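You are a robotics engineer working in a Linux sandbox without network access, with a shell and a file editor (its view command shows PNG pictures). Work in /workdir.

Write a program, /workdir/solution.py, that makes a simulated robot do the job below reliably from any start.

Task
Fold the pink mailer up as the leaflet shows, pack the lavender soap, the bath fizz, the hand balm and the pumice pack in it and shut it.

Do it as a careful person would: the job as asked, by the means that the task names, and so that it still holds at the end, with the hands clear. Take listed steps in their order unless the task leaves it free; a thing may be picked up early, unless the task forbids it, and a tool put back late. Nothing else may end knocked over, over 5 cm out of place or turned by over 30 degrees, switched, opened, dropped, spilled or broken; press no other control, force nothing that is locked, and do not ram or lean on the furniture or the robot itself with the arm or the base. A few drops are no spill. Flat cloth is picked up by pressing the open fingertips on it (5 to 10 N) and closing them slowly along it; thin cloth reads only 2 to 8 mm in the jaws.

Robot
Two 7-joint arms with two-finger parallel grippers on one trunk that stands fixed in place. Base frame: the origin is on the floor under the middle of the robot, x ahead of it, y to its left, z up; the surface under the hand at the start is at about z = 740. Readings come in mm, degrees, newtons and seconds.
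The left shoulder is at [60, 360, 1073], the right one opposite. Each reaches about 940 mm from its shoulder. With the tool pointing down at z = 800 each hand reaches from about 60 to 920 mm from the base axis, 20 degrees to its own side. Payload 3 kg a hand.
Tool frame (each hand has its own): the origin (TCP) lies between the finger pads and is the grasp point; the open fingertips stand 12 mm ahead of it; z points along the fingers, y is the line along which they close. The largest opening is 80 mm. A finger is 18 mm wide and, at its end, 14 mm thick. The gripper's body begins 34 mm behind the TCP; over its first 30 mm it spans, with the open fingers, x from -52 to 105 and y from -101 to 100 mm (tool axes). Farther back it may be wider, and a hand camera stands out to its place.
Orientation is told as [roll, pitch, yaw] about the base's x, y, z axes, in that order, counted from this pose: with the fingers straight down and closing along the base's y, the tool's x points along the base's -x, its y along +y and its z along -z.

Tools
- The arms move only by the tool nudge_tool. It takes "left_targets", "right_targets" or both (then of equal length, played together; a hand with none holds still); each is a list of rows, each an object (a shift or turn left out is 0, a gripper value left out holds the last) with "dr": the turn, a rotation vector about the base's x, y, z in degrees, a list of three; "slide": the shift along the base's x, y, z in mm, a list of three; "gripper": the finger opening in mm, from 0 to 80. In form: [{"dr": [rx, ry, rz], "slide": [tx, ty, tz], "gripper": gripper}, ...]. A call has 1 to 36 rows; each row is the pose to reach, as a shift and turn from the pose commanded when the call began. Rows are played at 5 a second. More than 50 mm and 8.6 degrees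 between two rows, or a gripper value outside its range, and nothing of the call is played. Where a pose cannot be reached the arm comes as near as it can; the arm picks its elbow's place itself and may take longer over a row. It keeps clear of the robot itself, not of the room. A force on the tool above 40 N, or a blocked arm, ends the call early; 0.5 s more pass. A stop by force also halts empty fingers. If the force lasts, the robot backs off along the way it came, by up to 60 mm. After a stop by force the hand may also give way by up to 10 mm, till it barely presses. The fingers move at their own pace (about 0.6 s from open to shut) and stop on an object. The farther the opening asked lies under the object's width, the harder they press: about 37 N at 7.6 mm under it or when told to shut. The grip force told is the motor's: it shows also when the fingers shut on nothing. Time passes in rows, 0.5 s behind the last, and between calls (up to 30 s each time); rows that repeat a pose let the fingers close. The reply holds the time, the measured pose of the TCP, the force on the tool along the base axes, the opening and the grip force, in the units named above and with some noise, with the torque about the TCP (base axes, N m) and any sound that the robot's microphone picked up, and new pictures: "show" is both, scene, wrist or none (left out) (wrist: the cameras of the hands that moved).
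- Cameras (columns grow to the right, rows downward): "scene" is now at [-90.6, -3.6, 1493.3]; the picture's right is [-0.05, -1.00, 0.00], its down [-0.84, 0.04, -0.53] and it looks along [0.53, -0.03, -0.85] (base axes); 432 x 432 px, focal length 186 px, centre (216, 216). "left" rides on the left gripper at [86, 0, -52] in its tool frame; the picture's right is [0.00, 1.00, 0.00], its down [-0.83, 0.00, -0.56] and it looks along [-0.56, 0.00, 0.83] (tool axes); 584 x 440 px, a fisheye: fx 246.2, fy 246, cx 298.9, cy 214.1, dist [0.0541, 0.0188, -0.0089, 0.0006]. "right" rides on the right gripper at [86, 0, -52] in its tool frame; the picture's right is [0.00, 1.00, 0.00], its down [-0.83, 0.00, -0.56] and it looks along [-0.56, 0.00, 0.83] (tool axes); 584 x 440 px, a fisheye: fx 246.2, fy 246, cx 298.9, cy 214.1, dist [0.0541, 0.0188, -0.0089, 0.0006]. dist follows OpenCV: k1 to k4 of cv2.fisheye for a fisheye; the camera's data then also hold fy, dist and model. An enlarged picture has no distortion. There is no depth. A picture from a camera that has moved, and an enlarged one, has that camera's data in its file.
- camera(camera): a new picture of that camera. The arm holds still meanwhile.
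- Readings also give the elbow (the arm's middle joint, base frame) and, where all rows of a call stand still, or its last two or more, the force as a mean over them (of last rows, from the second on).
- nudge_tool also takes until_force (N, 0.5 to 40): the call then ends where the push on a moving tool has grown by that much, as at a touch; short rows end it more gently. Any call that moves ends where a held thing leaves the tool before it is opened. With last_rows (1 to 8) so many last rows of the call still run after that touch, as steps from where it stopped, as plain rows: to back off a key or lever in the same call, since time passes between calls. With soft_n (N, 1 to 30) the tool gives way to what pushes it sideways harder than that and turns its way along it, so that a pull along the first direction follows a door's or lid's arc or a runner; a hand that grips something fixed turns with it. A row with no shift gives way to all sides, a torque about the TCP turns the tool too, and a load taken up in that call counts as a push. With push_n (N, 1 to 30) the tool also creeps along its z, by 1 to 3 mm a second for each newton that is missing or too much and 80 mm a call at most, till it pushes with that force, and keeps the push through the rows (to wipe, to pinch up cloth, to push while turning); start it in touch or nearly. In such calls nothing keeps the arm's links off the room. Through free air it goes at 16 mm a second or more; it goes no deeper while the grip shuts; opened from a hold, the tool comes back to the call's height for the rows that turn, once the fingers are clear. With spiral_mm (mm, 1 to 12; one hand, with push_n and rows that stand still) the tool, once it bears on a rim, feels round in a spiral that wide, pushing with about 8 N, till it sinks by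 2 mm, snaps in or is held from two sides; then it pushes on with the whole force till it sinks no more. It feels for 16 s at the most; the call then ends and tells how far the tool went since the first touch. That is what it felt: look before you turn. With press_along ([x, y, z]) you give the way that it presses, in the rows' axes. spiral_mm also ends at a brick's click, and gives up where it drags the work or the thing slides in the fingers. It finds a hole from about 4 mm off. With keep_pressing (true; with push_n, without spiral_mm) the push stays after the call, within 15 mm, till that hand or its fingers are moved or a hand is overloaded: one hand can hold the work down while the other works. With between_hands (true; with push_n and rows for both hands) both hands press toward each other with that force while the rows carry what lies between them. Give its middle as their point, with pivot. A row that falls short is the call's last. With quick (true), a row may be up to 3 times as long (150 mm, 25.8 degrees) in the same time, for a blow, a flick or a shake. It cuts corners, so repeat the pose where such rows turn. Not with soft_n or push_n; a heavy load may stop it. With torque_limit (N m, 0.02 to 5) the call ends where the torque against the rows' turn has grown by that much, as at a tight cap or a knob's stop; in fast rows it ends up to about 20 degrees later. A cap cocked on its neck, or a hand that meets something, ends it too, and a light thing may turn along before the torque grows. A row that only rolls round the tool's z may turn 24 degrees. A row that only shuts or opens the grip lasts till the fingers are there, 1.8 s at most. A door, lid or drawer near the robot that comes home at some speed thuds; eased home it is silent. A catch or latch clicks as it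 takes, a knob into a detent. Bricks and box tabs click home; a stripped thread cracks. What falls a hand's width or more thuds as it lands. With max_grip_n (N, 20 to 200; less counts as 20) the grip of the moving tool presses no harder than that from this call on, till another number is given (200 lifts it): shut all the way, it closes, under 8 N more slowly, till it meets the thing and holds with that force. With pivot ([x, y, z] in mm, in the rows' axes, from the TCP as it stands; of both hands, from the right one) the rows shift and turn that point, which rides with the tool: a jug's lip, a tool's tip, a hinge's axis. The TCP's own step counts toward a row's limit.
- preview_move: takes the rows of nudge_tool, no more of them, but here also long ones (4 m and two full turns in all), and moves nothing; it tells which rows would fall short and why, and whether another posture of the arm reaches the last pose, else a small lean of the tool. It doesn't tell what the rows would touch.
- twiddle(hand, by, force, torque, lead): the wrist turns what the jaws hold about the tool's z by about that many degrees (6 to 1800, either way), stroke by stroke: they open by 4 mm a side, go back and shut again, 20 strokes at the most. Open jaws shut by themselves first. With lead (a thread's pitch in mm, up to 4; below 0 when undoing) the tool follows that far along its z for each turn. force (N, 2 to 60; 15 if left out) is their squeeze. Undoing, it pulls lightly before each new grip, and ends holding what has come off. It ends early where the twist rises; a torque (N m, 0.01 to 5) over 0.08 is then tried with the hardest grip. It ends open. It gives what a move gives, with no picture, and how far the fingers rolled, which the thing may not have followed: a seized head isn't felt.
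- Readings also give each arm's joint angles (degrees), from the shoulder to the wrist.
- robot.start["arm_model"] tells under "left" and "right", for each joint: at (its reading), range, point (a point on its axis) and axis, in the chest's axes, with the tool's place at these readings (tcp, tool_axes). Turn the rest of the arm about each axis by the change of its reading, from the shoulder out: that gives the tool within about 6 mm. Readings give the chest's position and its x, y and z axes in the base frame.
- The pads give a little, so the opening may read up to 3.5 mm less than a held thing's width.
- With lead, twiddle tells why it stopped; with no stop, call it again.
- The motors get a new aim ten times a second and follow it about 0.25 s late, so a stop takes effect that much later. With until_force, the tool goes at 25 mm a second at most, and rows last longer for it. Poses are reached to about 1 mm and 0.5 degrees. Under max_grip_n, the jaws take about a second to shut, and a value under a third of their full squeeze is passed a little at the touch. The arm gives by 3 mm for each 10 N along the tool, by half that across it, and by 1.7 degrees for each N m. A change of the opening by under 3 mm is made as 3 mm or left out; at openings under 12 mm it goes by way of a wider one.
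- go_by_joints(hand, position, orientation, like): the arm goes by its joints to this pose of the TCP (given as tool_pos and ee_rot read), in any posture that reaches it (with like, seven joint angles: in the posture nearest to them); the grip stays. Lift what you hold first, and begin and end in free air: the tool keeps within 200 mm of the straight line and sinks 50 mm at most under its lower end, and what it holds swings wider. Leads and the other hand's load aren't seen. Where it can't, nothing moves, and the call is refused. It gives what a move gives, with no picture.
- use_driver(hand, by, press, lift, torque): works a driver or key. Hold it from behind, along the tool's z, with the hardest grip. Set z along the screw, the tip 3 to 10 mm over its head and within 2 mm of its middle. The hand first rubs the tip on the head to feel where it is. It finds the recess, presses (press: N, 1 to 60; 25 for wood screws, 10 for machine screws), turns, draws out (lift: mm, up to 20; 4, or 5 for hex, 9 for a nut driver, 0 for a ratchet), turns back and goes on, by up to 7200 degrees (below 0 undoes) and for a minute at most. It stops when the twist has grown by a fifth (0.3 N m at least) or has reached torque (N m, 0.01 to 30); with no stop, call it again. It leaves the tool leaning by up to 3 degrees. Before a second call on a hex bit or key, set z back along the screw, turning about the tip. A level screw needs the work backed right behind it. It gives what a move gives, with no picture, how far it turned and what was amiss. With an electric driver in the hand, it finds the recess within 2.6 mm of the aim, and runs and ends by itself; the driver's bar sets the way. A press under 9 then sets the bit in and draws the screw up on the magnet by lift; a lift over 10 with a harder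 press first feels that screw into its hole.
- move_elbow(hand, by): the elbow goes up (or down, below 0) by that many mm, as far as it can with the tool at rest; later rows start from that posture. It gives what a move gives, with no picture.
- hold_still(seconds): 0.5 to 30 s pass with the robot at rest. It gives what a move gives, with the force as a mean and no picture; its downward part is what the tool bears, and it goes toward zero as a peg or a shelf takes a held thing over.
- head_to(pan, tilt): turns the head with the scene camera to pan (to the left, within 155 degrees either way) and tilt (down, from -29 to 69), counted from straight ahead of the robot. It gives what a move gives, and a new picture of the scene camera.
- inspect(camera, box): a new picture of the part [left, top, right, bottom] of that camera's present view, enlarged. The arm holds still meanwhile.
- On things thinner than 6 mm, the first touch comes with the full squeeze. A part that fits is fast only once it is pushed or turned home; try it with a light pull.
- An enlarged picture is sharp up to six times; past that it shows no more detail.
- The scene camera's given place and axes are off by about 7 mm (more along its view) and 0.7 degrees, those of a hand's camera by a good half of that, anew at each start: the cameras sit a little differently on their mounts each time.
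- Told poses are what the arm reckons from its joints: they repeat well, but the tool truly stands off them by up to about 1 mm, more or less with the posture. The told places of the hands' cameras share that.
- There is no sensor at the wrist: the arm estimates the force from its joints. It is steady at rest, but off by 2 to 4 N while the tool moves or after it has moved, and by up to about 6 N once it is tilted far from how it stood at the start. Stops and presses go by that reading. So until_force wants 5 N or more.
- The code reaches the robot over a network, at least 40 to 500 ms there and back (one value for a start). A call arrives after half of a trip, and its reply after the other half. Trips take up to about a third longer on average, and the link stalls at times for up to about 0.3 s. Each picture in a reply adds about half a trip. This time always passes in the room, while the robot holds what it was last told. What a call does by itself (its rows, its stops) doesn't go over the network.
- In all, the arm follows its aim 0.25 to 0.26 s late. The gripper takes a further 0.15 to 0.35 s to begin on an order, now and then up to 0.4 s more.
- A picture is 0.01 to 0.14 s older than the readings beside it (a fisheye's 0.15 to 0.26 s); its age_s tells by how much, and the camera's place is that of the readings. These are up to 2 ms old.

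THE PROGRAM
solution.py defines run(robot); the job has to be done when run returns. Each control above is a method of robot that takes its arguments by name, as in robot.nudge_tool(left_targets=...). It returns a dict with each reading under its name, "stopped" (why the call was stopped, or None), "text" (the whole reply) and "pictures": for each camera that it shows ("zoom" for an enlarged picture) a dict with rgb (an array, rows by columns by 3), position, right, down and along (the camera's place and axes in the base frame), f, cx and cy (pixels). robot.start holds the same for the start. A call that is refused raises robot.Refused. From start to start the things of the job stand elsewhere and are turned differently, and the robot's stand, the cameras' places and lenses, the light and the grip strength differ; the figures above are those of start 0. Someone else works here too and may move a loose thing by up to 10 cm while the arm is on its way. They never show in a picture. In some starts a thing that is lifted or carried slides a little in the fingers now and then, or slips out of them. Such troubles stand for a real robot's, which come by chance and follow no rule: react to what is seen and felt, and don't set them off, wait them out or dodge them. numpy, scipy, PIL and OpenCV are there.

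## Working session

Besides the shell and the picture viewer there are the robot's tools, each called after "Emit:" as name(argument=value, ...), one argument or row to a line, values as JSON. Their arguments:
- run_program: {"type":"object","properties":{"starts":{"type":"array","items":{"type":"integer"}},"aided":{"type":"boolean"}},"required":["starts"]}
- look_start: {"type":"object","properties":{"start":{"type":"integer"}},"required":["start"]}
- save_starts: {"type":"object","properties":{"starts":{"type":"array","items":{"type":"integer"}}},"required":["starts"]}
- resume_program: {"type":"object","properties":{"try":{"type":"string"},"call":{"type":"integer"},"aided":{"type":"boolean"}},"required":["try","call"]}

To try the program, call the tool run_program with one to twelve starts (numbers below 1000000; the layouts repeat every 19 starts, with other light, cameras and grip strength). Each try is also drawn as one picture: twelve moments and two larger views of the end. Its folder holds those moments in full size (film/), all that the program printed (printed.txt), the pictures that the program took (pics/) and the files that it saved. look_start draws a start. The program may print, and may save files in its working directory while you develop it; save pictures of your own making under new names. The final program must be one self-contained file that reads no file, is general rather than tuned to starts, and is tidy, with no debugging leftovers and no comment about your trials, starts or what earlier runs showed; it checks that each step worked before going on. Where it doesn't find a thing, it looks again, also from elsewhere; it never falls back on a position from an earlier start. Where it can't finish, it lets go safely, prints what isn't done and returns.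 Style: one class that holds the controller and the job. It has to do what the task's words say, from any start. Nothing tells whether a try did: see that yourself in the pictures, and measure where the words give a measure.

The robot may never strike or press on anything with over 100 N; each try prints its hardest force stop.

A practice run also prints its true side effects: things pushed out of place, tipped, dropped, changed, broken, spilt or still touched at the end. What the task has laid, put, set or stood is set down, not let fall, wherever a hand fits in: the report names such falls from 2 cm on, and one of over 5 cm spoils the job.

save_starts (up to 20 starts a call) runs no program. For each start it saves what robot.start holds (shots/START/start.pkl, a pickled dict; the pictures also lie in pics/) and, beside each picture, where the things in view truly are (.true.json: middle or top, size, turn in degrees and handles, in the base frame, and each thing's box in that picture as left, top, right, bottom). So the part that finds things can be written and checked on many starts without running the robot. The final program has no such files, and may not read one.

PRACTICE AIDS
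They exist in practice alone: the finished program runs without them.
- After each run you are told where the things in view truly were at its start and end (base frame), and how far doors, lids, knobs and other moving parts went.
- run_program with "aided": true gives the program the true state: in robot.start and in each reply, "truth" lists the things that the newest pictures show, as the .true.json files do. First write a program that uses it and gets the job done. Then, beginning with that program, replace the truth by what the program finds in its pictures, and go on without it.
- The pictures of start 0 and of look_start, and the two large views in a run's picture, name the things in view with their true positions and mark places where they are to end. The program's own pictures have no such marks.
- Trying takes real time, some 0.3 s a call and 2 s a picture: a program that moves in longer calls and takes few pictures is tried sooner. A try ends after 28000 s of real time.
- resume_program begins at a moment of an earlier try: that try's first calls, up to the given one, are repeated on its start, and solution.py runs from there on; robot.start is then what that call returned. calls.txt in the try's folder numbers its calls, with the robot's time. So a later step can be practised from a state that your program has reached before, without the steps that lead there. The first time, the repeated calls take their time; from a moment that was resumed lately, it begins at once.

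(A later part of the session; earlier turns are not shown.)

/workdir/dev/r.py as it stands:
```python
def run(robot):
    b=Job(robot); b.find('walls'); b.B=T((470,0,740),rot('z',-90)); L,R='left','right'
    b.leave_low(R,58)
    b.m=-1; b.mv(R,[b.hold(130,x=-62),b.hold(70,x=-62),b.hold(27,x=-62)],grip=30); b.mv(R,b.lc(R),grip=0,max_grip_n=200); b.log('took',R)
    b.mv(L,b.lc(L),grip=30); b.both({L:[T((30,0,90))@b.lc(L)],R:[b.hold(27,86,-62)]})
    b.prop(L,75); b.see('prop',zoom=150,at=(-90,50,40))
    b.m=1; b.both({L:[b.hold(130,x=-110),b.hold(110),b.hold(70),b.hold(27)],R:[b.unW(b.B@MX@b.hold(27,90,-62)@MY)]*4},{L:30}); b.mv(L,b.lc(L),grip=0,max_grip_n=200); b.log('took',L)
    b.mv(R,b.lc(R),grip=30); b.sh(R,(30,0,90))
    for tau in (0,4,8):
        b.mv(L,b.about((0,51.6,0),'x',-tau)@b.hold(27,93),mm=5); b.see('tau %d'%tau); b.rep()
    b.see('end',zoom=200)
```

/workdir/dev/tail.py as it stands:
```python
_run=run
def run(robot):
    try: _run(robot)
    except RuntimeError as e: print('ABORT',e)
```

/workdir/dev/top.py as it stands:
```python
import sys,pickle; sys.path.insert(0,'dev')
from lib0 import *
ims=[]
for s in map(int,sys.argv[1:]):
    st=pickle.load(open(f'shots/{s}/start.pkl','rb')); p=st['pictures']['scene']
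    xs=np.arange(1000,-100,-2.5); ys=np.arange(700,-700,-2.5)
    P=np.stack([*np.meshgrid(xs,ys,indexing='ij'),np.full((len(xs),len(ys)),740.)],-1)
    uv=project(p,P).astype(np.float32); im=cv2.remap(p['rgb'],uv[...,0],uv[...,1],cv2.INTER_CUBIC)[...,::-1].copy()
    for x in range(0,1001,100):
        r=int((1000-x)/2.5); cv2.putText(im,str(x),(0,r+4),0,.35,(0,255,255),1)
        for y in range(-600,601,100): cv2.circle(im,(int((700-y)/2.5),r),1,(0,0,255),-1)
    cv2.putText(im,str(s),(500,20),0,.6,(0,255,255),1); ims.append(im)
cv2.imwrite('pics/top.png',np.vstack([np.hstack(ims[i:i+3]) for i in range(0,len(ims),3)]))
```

```bash
cd /workdir; python3 dev/top.py 0 1 2 3 4 5 6 7 8 9 10 11 12 13 14 15 16 17 18; python3 -c "
from PIL import Image; im=Image.open('pics/top.png'); print(im.size); im.thumbnail((1500,1500)); im.save('pics/top_s.png')"
```

```text
(1680, 880)Traceback (most recent call last):
  File "/workdir/dev/top.py", line 13, in <module>
    cv2.imwrite('pics/top.png',np.vstack([np.hstack(ims[i:i+3]) for i in range(0,len(ims),3)]))
                               ~~~~~~~~~^^^^^^^^^^^^^^^^^^^^^^^^^^^^^^^^^^^^^^^^^^^^^^^^^^^^^^
    return _nx.concatenate(arrs, 0, dtype=dtype, casting=casting)
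           ~~~~~~~~~~~~~~~^^^^^^^^^^^^^^^^^^^^^^^^^^^^^^^^^^^^^^^
ValueError: all the input array dimensions except for the concatenation axis must match exactly, but along dimension 1, the array at index 0 has size 1680 and the array at index 6 has size 560
```

View /workdir/pics/top_s.png

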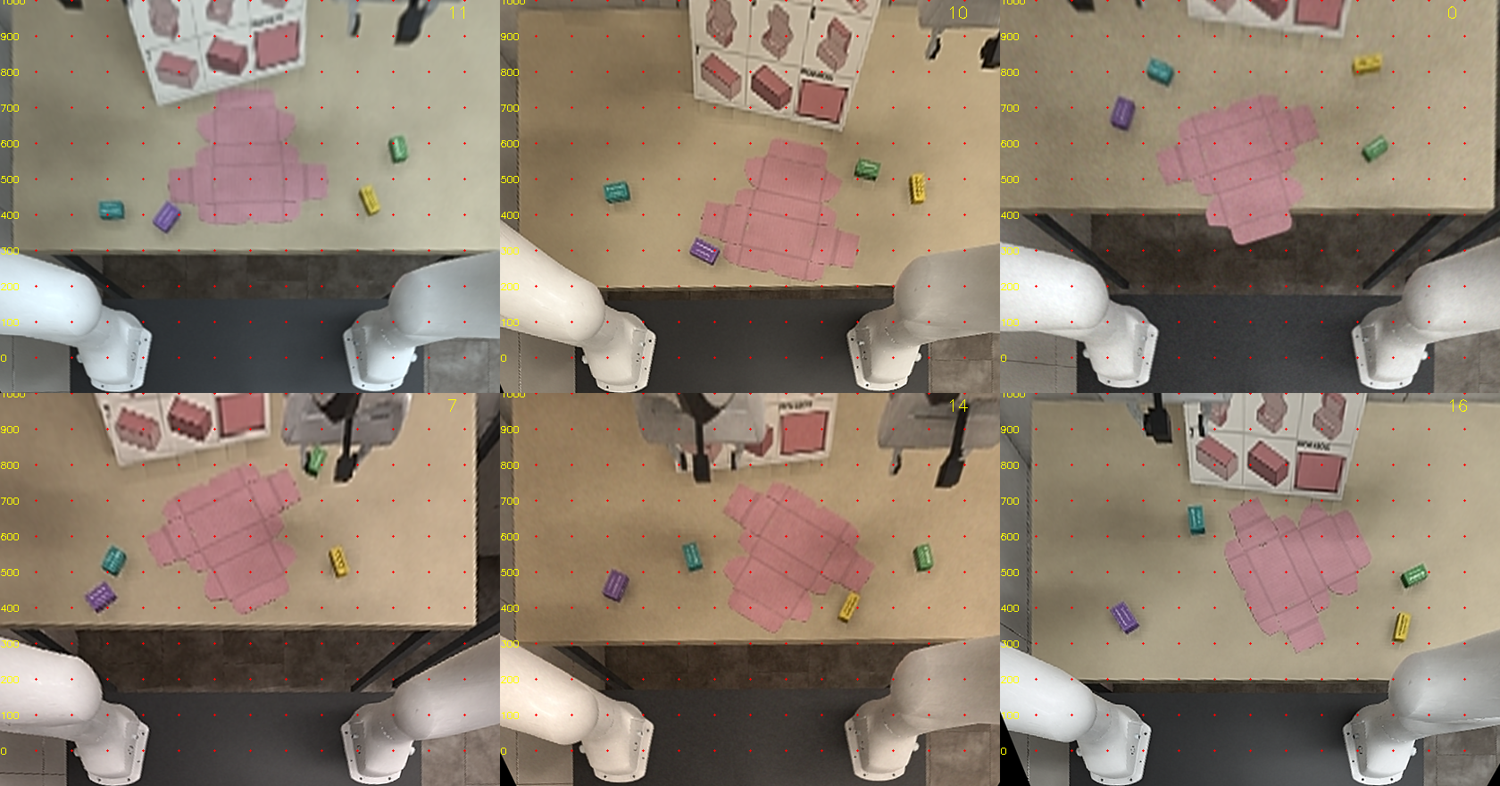

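```bash
cd /workdir; ls; ls dev; cat mk.sh; cat dev/lib0.py
```

```text
__pycache__
dev
mk.sh
pics
runs
shots
solution.py
start0
survey.py
e1.py
e2.py
e3.py
e4.py
e5.py
e6.py
e7.py
e8.py
frames.json
job.py
lib0.py
mock.py
r.py
sheet.py
tail.py
top.py
v1.py
v2.py
v3.py
cat dev/lib0.py dev/job.py dev/r.py dev/tail.py > solution.py; python3 -m py_compile solution.py
import numpy as np, cv2, json, pickle
from scipy.spatial.transform import Rotation as Rot
R0=np.diag([-1.,1.,-1.])
def rot(axis,deg):
    a=np.array({'x':(1,0,0),'y':(0,1,0),'z':(0,0,1)}[axis] if isinstance(axis,str) else axis,float)
    return Rot.from_rotvec(a/np.linalg.norm(a)*np.radians(deg)).as_matrix()
def rpy(r,p,y): return Rot.from_euler('xyz',[r,p,y],degrees=True).as_matrix()@R0
def T(p=(0,0,0),R=None):
    M=np.eye(4); M[:3,3]=p
    if R is not None: M[:3,:3]=R
    return M
def rv(R): return Rot.from_matrix(R).as_rotvec(degrees=True)
def split(R,h):
    d=R[:,2]; ax=np.cross([0,0,-1.],d); n=np.linalg.norm(ax)
    lean=ax/n*np.arctan2(n,-d[2]) if n>1e-9 else np.zeros(3)
    Q=Rot.from_rotvec(-lean).as_matrix()@R@R0
    mid=-85 if h=='left' else 85
    return lean,(np.degrees(np.arctan2(Q[1,0],Q[0,0]))-mid+180)%360-180+mid
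def blend(A,B,t,h):
    (la,ya),(lb,yb)=split(A[:3,:3],h),split(B[:3,:3],h)
    return T(A[:3,3]+(B[:3,3]-A[:3,3])*t,Rot.from_rotvec(la+(lb-la)*t).as_matrix()@rot('z',ya+(yb-ya)*t)@R0)
def turn(A,B,h):
    R=[blend(A,B,t,h)[:3,:3] for t in np.linspace(0,1,9)]
    return 8*max(np.linalg.norm(rv(b@a.T)) for a,b in zip(R,R[1:]))
KNOWN=('time','left_','right_','chest','head pan','left joints allow','right joints allow','stops so far')
class Base:
    strict=True
    def __init__(s,robot):
        s.robot=robot; s.last=robot.start
        s.cmd={h:s.pose(h) for h in ('left','right')}
    def pose(s,h): return T(s.last[h+'_tool_pos'],rpy(*s.last[h+'_ee_rot']))
    def force(s,h): return np.array(s.last[h+'_wrist_force'])
    def play(s,paths,grip=None,mm=45,deg=8,**kw):
        """paths: {hand:[poses]} equal lengths."""
        grip=dict(grip or {}); grips={h:[] for h in paths}
        rows={h:[] for h in paths}; prev={h:s.cmd[h] for h in paths}
        for k in range(len(next(iter(paths.values())))):
            n=1
            for h in paths:
                if isinstance(paths[h][k],tuple): paths[h][k],grip[h]=paths[h][k]
                A,B=prev[h],paths[h][k]
                n=max(n,int(np.ceil(np.linalg.norm(A[:3,3]-B[:3,3])/mm-1e-6)),int(np.ceil(turn(A,B,h)/deg-1e-6)))
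            for h in paths:
                rows[h]+=[blend(prev[h],paths[h][k],(i+1)/n,h) for i in range(n)]; prev[h]=paths[h][k]; grips[h]+=[grip.get(h)]*n
        N=len(next(iter(rows.values())))
        for a in range(0,N,36):
            args={}
            for h in rows:
                C=s.cmd[h]
                args[h+'_targets']=[dict(slide=(P[:3,3]-C[:3,3]).round(3).tolist(),dr=rv(P[:3,:3]@C[:3,:3].T).round(3).tolist(),**({} if g is None else {'gripper':float(g)})) for P,g in zip(rows[h][a:a+36],grips[h][a:a+36])]
            s.last=s.robot.nudge_tool(**args,**kw)
            note=[l for l in s.last['text'].split('\n') if not l.startswith(KNOWN)]
            if note and not 'as was asked' in note[0]: print('  note:',' | '.join(note)[:300])
            if s.last['stopped'] or any('commanded pose' in l or 'out of reach' in l for l in note):
                for h in rows: s.cmd[h]=s.pose(h)
                if 'until_force' not in kw and s.strict and 'left the tool' not in s.last['text']: s.rep(); print(s.last['left_joint angles'],s.last['right_joint angles']); raise RuntimeError('short')
                return False
            for h in rows: s.cmd[h]=rows[h][a:a+36][-1]
        return True
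    def go(s,h,P,grip=None,**kw):
        return s.play({h:P if isinstance(P,list) else [P]},{h:grip} if grip is not None else None,**kw)
    def rep(s,tag=''):
        for h in s.cmd:
            print(tag,h,s.last[h+'_tool_pos'],s.last[h+'_ee_rot'],'err',(s.pose(h)[:3,3]-s.cmd[h][:3,3]).round(1),'F',s.last[h+'_wrist_force'],'w',s.last[h+'_width'])
    def truth(s,r=None):
        return {t['name'].replace('pink mailer ',''):t for t in (r or s.last).get('truth',[])}
    def angles(s,r=None):
        t=s.truth(r)
        return {''.join(w[0] for w in n.split()) if ' ' in n else n:v['now'] for n,v in t.items() if 'now' in v}
def project(pic,P):
    P=np.asarray(P,float)-pic['position']
    x,y,z=P@np.array(pic['right']),P@np.array(pic['down']),P@np.array(pic['along'])
    if pic.get('model')=='fisheye':
        r=np.hypot(x,y)+1e-9; th=np.arctan2(r,z); k=pic['dist']
        d=th*(1+k[0]*th**2+k[1]*th**4+k[2]*th**6+k[3]*th**8)
        return np.stack([pic['cx']+pic['f']*d*x/r,pic['cy']+pic['fy']*d*y/r],-1)
    z=np.where(z>1,z,1e-3)
    return np.stack([pic['cx']+pic['f']*x/z,pic['cy']+pic['f']*y/z],-1)
def unit(v): v=np.array(v,float); return v/np.linalg.norm(v)
def hand(tip,d=(0,0,-1),cam=(0,-1,0),off=(0,0,12)):
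    z=unit(d); x=unit(np.array(cam,float)-z*(z@np.array(cam,float))); R=np.column_stack([x,np.cross(z,x),z])
    return T(np.array(tip,float)-R@np.array(off,float),R)
def sd(a): return np.sin(np.radians(a))
def cd(a): return np.cos(np.radians(a))
class Dev(Base):
    def frame(s,r=None):
        t=s.truth(r); m=t['pink mailer']; A=[(0,0)]; Q=[m['centre'][:2]]
        for n,p in {'back wall':(0,51.6),'front wall':(0,-51.6),'left outer wall':(-98.3,0),'right outer wall':(98.3,0)}.items():
            if n in t: A.append(p); Q.append(t[n]['pivot'][:2])
        for n,p,par in (('left wall top',(-156.3,0),'left outer wall'),('right wall top',(156.3,0),'right outer wall'),('left inner wall',(-163,0),'left wall top'),('right inner wall',(163,0),'right wall top'),('lid',(0,109.4),0),('tuck flap',(0,209.1),0),('left lid wing',(-86.9,157.8),0),('right lid wing',(86.9,157.8),0),('left back ear',(-94.9,81.3),0),('right back ear',(94.9,81.3),0),('left front ear',(-94.9,-81.3),0),('right front ear',(94.9,-81.3),0)):
            if n in t and t[n]['pivot'][2]<743: A.append(p); Q.append(t[n]['pivot'][:2])
        A,Q=np.array(A,float),np.array(Q); a0,b0=A.mean(0),Q.mean(0); H=(A-a0).T@(Q-b0)
        a=np.degrees(np.arctan2(H[0,1]-H[1,0],H[0,0]+H[1,1])) if np.abs(A).max()>90 else m['yaw']
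        R=rot('z',a); s.B=T([*(b0-R[:2,:2]@a0),740],R); return s.B
    def see(s,tag='',cam='scene',zoom=0,at=(0,0,30)):
        r=s.robot.camera(camera=cam); t=s.truth(r); m=t.get('pink mailer',{})
        s.A=s.angles(r); s.seen=r
        print(tag,'t=%.0f'%s.last['time'],m.get('centre'),m.get('yaw'),m.get('tilt'),' '.join('%s=%.0f'%kv for kv in sorted(s.A.items()) if abs(kv[1])>.5))
        if zoom:
            c=(s.B@[*at,1])[:3]; pic=r['pictures'][cam]; uv=project(pic,c); k=np.linalg.norm(project(pic,c+zoom*np.array(pic['right']))-uv)
            s.robot.inspect(camera=cam,box=[int(uv[0]-k),int(uv[1]-k),int(uv[0]+k),int(uv[1]+k)])
    def loc(s,h): return np.linalg.inv(s.B)@s.pose(h)
    def st(s,tag,h):
        L=s.loc(h); print(tag,h,'tip',(L@[0,0,12,1])[:3].round(1),'F',(s.B[:3,:3].T@s.force(h)).round(1),'w',s.last[h+'_width'],' '.join('%s=%.0f'%kv for kv in sorted(s.angles().items()) if abs(kv[1])>.5))
    def tip(s,h,off=(0,0,12)): return (s.loc(h)@[*off,1])[:3]
    def lc(s,h): return np.linalg.inv(s.B)@s.cmd[h]
    def sh(s,h,d,grip=None,**kw): return s.mv(h,T(d)@s.lc(h),grip,**kw)
    def press(s,h,n=4,down=20):
        s.sh(h,(0,0,-down),until_force=6,mm=1.5); z=s.tip(h)[2]
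        if n: s.sh(h,(0,0,-n))
        return z
    def mv(s,h,P,grip=None,**kw):
        return s.go(h,[s.B@p for p in P] if isinstance(P,list) else s.B@P,grip,**kw)
    def free(s,up=25):
        s.play({h:[T((0,0,up))@s.cmd[h]] for h in s.cmd})
        for h in s.cmd: s.cmd[h]=s.pose(h)
```

```bash
cd /workdir; cat dev/job.py; cat dev/r.py; cat dev/tail.py; cat dev/mock.py
```

```text
ITEMS={'lavender soap':(70,44),'bath fizz':(62,40),'hand balm':(72,30),'pumice pack':(60,36)}
MX,MY=np.diag([-1.,1,1,1]),np.diag([1.,-1,1,1])
OTHER={'left':'right','right':'left'}
def wrap(a): return (a+180)%360-180
def down(x,y,z,yaw=0): return T((x,y,740+z+12),rot('z',yaw)@R0)
def yface(x,y,z,t): return hand((x,y,z),(0,sd(t),-cd(t)),cam=(-1,0,0),off=(0,14,12))
def xface(x,y,z,t,way=1,off=(-7.5,0,11.5)): return hand((x,y,z),(0,way*sd(t),-cd(t)),cam=(0,-way,0),off=off)
class Job(Dev):
    m=1
    def W(s,P): return (s.W(P[0]),P[1]) if isinstance(P,tuple) else s.B@(P if s.m>0 else MX@P@MY)
    def mv(s,h,P,grip=None,**kw): return s.go(h,[s.W(p) for p in P] if isinstance(P,list) else s.W(P),grip,**kw)
    def both(s,paths,grip=None,**kw): return s.play({h:[s.W(p) for p in v] for h,v in paths.items()},grip,**kw)
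    def unW(s,P):
        L=np.linalg.inv(s.B)@P; return L if s.m>0 else MX@L@MY
    def lc(s,h): return s.unW(s.cmd[h])
    def loc(s,h): return s.unW(s.pose(h))
    def log(s,tag,h=None,off=(0,0,12)):
        A=s.angles(); m=s.truth().get('pink mailer',{})
        t='' if h is None else ' %s tip %s F %s w%.0f'%(h[0],s.tip(h,off).round().astype(int),((s.B[:3,:3].T@s.force(h))*[s.m,1,1]).round().astype(int),s.last[h+'_width'])
        c=(np.linalg.inv(s.B)@[*m['centre'],1])[:3].round().astype(int) if m else ''
        print(tag+t,'box',c,'%.0f'%wrap(m['yaw']-s.yaw()) if m else '',' '.join('%s=%.0f'%kv for kv in sorted(A.items()) if abs(kv[1])>1.5))
    def yaw(s): return np.degrees(np.arctan2(s.B[1,0],s.B[0,0]))
    def frame(s,r=None):
        t=s.truth(r); m=t['pink mailer']; c=np.array(m['centre'][:2]); yaws=[]
        for n,a in (('front wall',0),('back wall',0),('lid',0),('left outer wall',90),('right outer wall',90),('left wall top',90),('right wall top',90)):
            if n in t: ax=t[n]['axis']; yaws.append((np.degrees(np.arctan2(ax[1],ax[0]))+a-m['yaw']+90)%180-90)
        yaw=m['yaw']+(np.clip(np.mean(yaws),-.5,.5) if yaws else 0); R=rot('z',yaw); cs=[c]
        for n,p in {'back wall':(0,51.6),'front wall':(0,-51.6),'left outer wall':(-98.3,0),'right outer wall':(98.3,0)}.items():
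            if n in t: cs.append(t[n]['pivot'][:2]-R[:2,:2]@p)
        s.B=T([*np.mean(cs,0),740],R); return s.B
    def find(s,tag='',**kw):
        s.see(tag,**kw); s.frame(s.seen)
    def rest(s,h): return down(430,330 if h=='left' else -330,280)
    def park(s):
        t=s.truth()
        for h,side,names in (('left',1,list(ITEMS)[:2]),('right',-1,list(ITEMS)[2:])):
            for n in names:
                x,y,_=t[n]['centre']; yaw=(t[n]['yaw']+90+side*20)%180-90-side*20
                if abs(y)>410: continue
                spots=[(px,side*470) for px in (480,570,660,750)]
                px,py=next(p for p in spots if all(np.hypot(*(np.array(t[k]['centre'][:2])-p))>88 for k in names if k!=n))
                s.go(h,[down(x,y,90,yaw),down(x,y,30,yaw),down(x,y,5,yaw)],grip=ITEMS[n][1]+24)
                s.go(h,s.cmd[h],grip=0,max_grip_n=20); w=s.last[h+'_width']
                s.go(h,[down(x,y,50,yaw),down(px,py,50),down(px,py,15),down(px,py,5.5)])
                s.go(h,s.cmd[h],grip=w+20); s.go(h,down(px,py,90)); t[n]['centre']=[px,py,749]; print('parked',n,w)
        s.play({h:[s.rest(h)] for h in OTHER})
    def drag(s,goal):
        turn_=wrap(np.degrees(np.arctan2(goal[1,0],goal[0,0]))-s.yaw())
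        def at(t): return T(s.B[:3,3]+(goal-s.B)[:3,3]*t,rot('z',s.yaw()+turn_*t))
        side=np.sign(at(.5)[1,0]); sides={'left':side,'right':-side}
        def P(h,t,z,gap=1.5):
            B=at(t); N=np.array([[.502*sides[h],.865],[.839*sides[h],-.544]])
            c=np.linalg.solve(N,np.array([151.2,30.3])+gap+np.abs(N@B[:2,:2].T)@[9,14])
            return down(*(B@[*c,0,1])[:2],z)
        s.play({h:[P(h,0,100,8),P(h,0,10,8)] for h in sides},{'left':0,'right':0})
        s.play({h:[P(h,0,1,8),P(h,0,1,8),P(h,0,1)] for h in sides},mm=3)
        s.play({h:[P(h,t,1) for t in np.linspace(0,1,12)] for h in sides},mm=12); s.rep()
        s.play({h:[P(h,1,1,5),P(h,1,60,8)] for h in sides})
    def front(s,F,K):
        X=-28; off=(0,14,12)
        hold=lambda y,z: xface(-10,y,z,26,-1,(0,0,12))
        s.both({K:[hold(70,90),hold(70,14)],F:[yface(X,-140,90,3),yface(X,-118,14,0)]},{F:0,K:80})
        s.press(K,7); s.frame()
        def P(a,out=0):
            r=np.interp(a,[0,25,58],[156,153,143])+out; z=.3+r*sd(a)
            return yface(X,51.6-r*cd(a),z,min(1.8*(z-.3),20+.45*z,52))
        s.mv(F,[yface(X,-114,1.5,0),yface(X,-113,.3,0),P(0),P(0)],mm=4); s.log('0',F,off)
        s.mv(F,[P(a) for a in np.arange(0,5.1,.5)]+[P(a) for a in np.arange(6,28.1,1.5)]+[P(a) for a in range(31,59,3)],mm=8); s.log('58',F,off)
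        s.mv(F,[P(a,(58-a)*.4) for a in range(53,22,-5)]+[yface(X,-150,70,30)]); s.log('off',F,off); s.frame()
        s.mv(F,[xface(X,-150,70,20),xface(X,-130,27,35),xface(X,-82,27,35)]); s.log('under',F)
        Q=lambda a: xface(X,51.6-134*cd(a),134*sd(a),min(55,25+a*.9))
        s.mv(F,[Q(a) for a in range(15,56,5)]); s.log('55',F)
        s.mv(F,[Q(a) for a in range(50,19,-5)]); s.log('20',F)
        s.mv(K,[hold(70,14),hold(70,50),hold(3,60)],mm=10); s.log('unheld',F); s.frame()
        def Q(a,r=47): return xface(X,-51.6-r*cd(a)-1.4*sd(a),1.4+r*sd(a)-1.4*cd(a),38)
        s.both({K:[hold(4,20),hold(5,-1)],F:[Q(50,44),Q(45,44)]},mm=4); s.log('reheld',K); s.frame()
        s.mv(F,[Q(a) for a in range(45,141,10)]+[Q(139)],mm=12); s.log('139',F)
        s.sh(F,(0,0,-25),until_force=14,mm=2); s.log('pressed',F)
        s.sh(F,(0,0,-8),mm=3); s.log('pressed',F)
        s.mv(K,[hold(14,20),hold(60,100),hold(200,130)]); s.log('free',F); s.frame()
    def back(s,F,K):
        X=-15; Q=lambda y,z,t: xface(X,y,z,t,-1)
        def A(a,r=47): return Q(51.6+r*cd(a)+1.4*sd(a),1.4+r*sd(a)-1.4*cd(a),np.interp(a,[75,140],[47,36]))
        s.mv(K,[Q(300,130,30),Q(295,42,38),Q(240,42,40)],grip=0); s.log('under',K)
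        s.mv(K,[Q(222,88,50),Q(190,134,56),Q(160,162,60),Q(124,178,62)],mm=15); s.log('up',K)
        s.mv(K,[Q(92,105,60),A(72)],mm=15); s.log('72',K)
        s.mv(K,[A(a) for a in range(80,121,8)]); s.log('120',K)
        s.mv(K,[A(a) for a in (126,132,139)]); s.log('139',K)
        s.sh(K,(0,0,-25),until_force=14,mm=2); s.log('pressed',K)
        s.sh(K,(0,0,-12),mm=3); s.last=s.robot.hold_still(seconds=8); s.log('pressed',K)
        s.mv(K,[A(a) for a in range(140,69,-10)]+[Q(130,70,47),Q(200,120,30)]); s.log('released',F); s.frame()
        Q=lambda a,r=47: xface(-28,-51.6-r*cd(a)-1.4*sd(a),1.4+r*sd(a)-1.4*cd(a),38)
        s.mv(F,[Q(a) for a in range(140,69,-10)]+[xface(-28,-110,100,20)]); s.log('released',F)
    def wall(s,z,x=-70): return hand((x,-51.6,z),cam=(-1,0,0))
    def take(s,H,fw=85):
        y=-45/np.tan(np.radians(fw))
        s.mv(H,[T((0,y-20,0))@s.wall(250),T((0,y,0))@s.wall(80),T((0,y,0))@s.wall(28)],grip=36)
        s.mv(H,s.lc(H),grip=0,max_grip_n=200); s.log('took',H); s.B=s.B@T((0,y,0))
    def carry(s,H,goal):
        s.mv(H,s.wall(48)); s.B=goal; s.mv(H,[s.wall(48),s.wall(35),s.wall(27)]); s.log('carried',H)
    def one(s,x,y,z,t=0): return hand((x,y,z),(0,sd(t),-cd(t)),off=(0,47,12))
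    def low(s,x,y,z=26): return hand((x,y,z),(-cd(30),0,-sd(30)),cam=(0,0,1))
    def sweep(s,way,z,t,angles):
        out=[]
        for e,r in angles:
            n=np.array([-sd(e),cd(e)]); c=np.array([94.9+r*cd(e),r*sd(e)])-n*1.4-np.clip(n*4,-1,1)*[7,9]
            out.append(s.one(c[0],way*(51.6-c[1]),z,t))
        return out
    GO=[(e,36) for e in range(0,106,15)]+[(120,30),(135,26),(150,28),(160,35),(166,43)]
    BACK=[(e,38) for e in range(155,70,-20)]
    def front_ear(s,S):
        s.mv(S,[s.one(131,-80,150),s.one(131,-80,22)],grip=80)
        s.mv(S,s.sweep(-1,22,0,s.GO),mm=12); s.log('fe',S,(0,47,12))
        s.mv(S,s.sweep(-1,22,0,s.BACK)+[s.one(135,-25,22),s.one(150,-25,100)],mm=25); s.log('fe rest',S,(0,47,12))
    def back_ear(s,S,bw):
        y0=51.6+26/np.tan(np.radians(bw)); low=s.low
        s.mv(S,[low(200,y0+28,70),low(190,y0+28),low(133,y0+28)],grip=0); s.log('low',S)
        s.mv(S,[low(131,y0-10),low(120,y0-30),low(103,y0-34),low(91,y0-34)],mm=12); s.log('be',S)
        s.leave_low(S,y0)
    def leave_low(s,S,y0): s.mv(S,[s.low(135,y0-34),s.low(190,y0-34,70),s.one(150,10,120,10)]); s.log('be rest',S)
    def back_ear2(s,S):
        s.mv(S,[s.one(146,28,90,15),s.one(146,28,26,15)],grip=80)
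        s.mv(S,s.sweep(1,26,15,s.GO[4:]),mm=12); s.log('be2',S,(0,47,12))
        s.mv(S,s.sweep(1,26,15,s.BACK)+[s.one(135,20,26,15),s.one(150,10,100,10)],mm=25); s.log('be2 rest',S,(0,47,12))
    def about(s,p,axis,deg): return T(p)@T(R=rot(axis,deg))@T(-np.array(p,float))
    def hold(s,z=27,fw=90,x=-70): return s.about((0,-51.6,1.4),'x',90-fw)@s.wall(z,x)
    def prop(s,S,bw):
        y0=51.6+26/np.tan(np.radians(bw)); low=s.low
        s.mv(S,[low(200,y0-28,70),low(190,y0-28),low(133,y0-28)],grip=0); s.log('low',S)
        s.mv(S,[low(131,y0+12),low(122,y0+34)],mm=12); s.log('prop',S)
        s.mv(S,[low(105,y0+42),low(91,y0+42)],mm=12); s.log('prop',S)
        s.mv(S,[low(135,y0+46),low(190,y0+46,70)]); s.log('prop rest',S)
    def side(s,x,z,t=0,gap=0,c=14,y=-6): return hand((x,y,z),(-sd(t),0,-cd(t)),off=(0,gap/2+c,12)),gap
    def under(s,H,S,edge):
        P=s.lc(H); up=lambda a: T((0,0,a*.4))@s.about((-edge,0,0),'y',-a)@P
        s.both({H:[up(15),up(15)],S:[s.side(250,120,45),s.side(240,54,45)]}); s.log('tilt',S,(0,14,12))
        s.mv(S,[s.side(196,54,45)]); s.log('under',S,(0,14,12))
        s.both({H:[up(a) for a in (10,5,0)],S:[s.side(196,57,45),s.side(190,62,45),s.side(178,66,42)]},mm=15); s.log('down',S,(0,14,12))
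    def roll(s,S):
        s.mv(S,[s.side(149,88,25,0),s.side(116,97,8,0),s.side(100,96,0,26),s.side(82,92,0,50)],mm=14); s.log('roll',S,(0,39,12))
        s.mv(S,[s.side(55,76,0,50),s.side(55,46,0,50,0)],mm=14); s.log('roll',S,(0,25,12))
        for x,z,g in ((62,31,40),(74,22,27),(85,19,16),(90,19,0)):
            s.mv(S,[s.side(x,z,0,g,0) if g else s.side(95,19,0,0,0)],mm=7); s.log('roll',S,(0,g/2,12))
def run(robot):
    b=Job(robot); b.find('walls'); b.B=T((470,0,740),rot('z',-90)); L,R='left','right'
    b.leave_low(R,58)
    b.m=-1; b.mv(R,[b.hold(130,x=-62),b.hold(70,x=-62),b.hold(27,x=-62)],grip=30); b.mv(R,b.lc(R),grip=0,max_grip_n=200); b.log('took',R)
    b.mv(L,b.lc(L),grip=30); b.both({L:[T((30,0,90))@b.lc(L)],R:[b.hold(27,86,-62)]})
    b.prop(L,75); b.see('prop',zoom=150,at=(-90,50,40))
    b.m=1; b.both({L:[b.hold(130,x=-110),b.hold(110),b.hold(70),b.hold(27)],R:[b.unW(b.B@MX@b.hold(27,90,-62)@MY)]*4},{L:30}); b.mv(L,b.lc(L),grip=0,max_grip_n=200); b.log('took',L)
    b.mv(R,b.lc(R),grip=30); b.sh(R,(30,0,90))
    for tau in (0,4,8):
        b.mv(L,b.about((0,51.6,0),'x',-tau)@b.hold(27,93),mm=5); b.see('tau %d'%tau); b.rep()
    b.see('end',zoom=200)
_run=run
def run(robot):
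    try: _run(robot)
    except RuntimeError as e: print('ABORT',e)
"""Dry run of solution.py: kinematic only; checks row limits and counts time."""
import sys,pickle,runpy,copy,json,numpy as np,io,contextlib
from scipy.spatial.transform import Rotation as Rot
R0=np.diag([-1.,1,-1])
class Refused(Exception): pass
class Mock:
    Refused=Refused
    def __init__(s,yaw=-90,c=(470,0)):
        s.start=pickle.load(open('shots/11/start.pkl','rb')); s.t=0; s.calls=0
        s.start['truth']=[dict(name='pink mailer',centre=[*c,741],yaw=yaw,tilt=0)]+[dict(name=n,centre=[x,y,749],yaw=0) for n,x,y in (('lavender soap',480,470),('bath fizz',570,470),('hand balm',480,-470),('pumice pack',570,-420))]
        s.r=dict(s.start); s.r['stopped']=None; s.r['text']='time'
    def out(s): s.calls+=1; s.r['time']=s.t; return dict(s.r)
    def nudge_tool(s,**k):
        n=0; f=3 if k.get('quick') else 1
        for h in ('left','right'):
            rows=k.get(h+'_targets')
            if not rows: continue
            assert 1<=len(rows)<=36; n=len(rows); p,R=np.zeros(3),Rot.identity()
            for i,r in enumerate(rows):
                q,Q=np.array(r['slide']),Rot.from_rotvec(r['dr'],degrees=True)
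                if np.linalg.norm(q-p)>50*f or np.degrees((Q*R.inv()).magnitude())>8.6*f: raise Refused('row %d %s %s'%(i,q-p,np.degrees((Q*R.inv()).magnitude())))
                p,R=q,Q
                if 'gripper' in r: assert 0<=r['gripper']<=80; s.r[h+'_width']=max(r['gripper'],3)
            s.r[h+'_tool_pos']=(s.r[h+'_tool_pos']+p).round(2).tolist()
            s.r[h+'_ee_rot']=(R*Rot.from_euler('xyz',s.r[h+'_ee_rot'],degrees=True)).as_euler('xyz',degrees=True).tolist()
        s.t+=.2*n+.8; return s.out()
    def camera(s,camera): s.t+=.5; return s.out()
    def inspect(s,camera,box): s.t+=.5; return s.out()
    def hold_still(s,seconds): s.t+=seconds; return s.out()
    def __getattr__(s,n): return lambda **k: s.out()
m=Mock(*map(float,sys.argv[1:2]))
buf=io.StringIO()
with contextlib.redirect_stdout(buf): runpy.run_path('solution.py')['run'](m)
print('mock ok: %d calls, %.0f s'%(m.calls,m.t))
```

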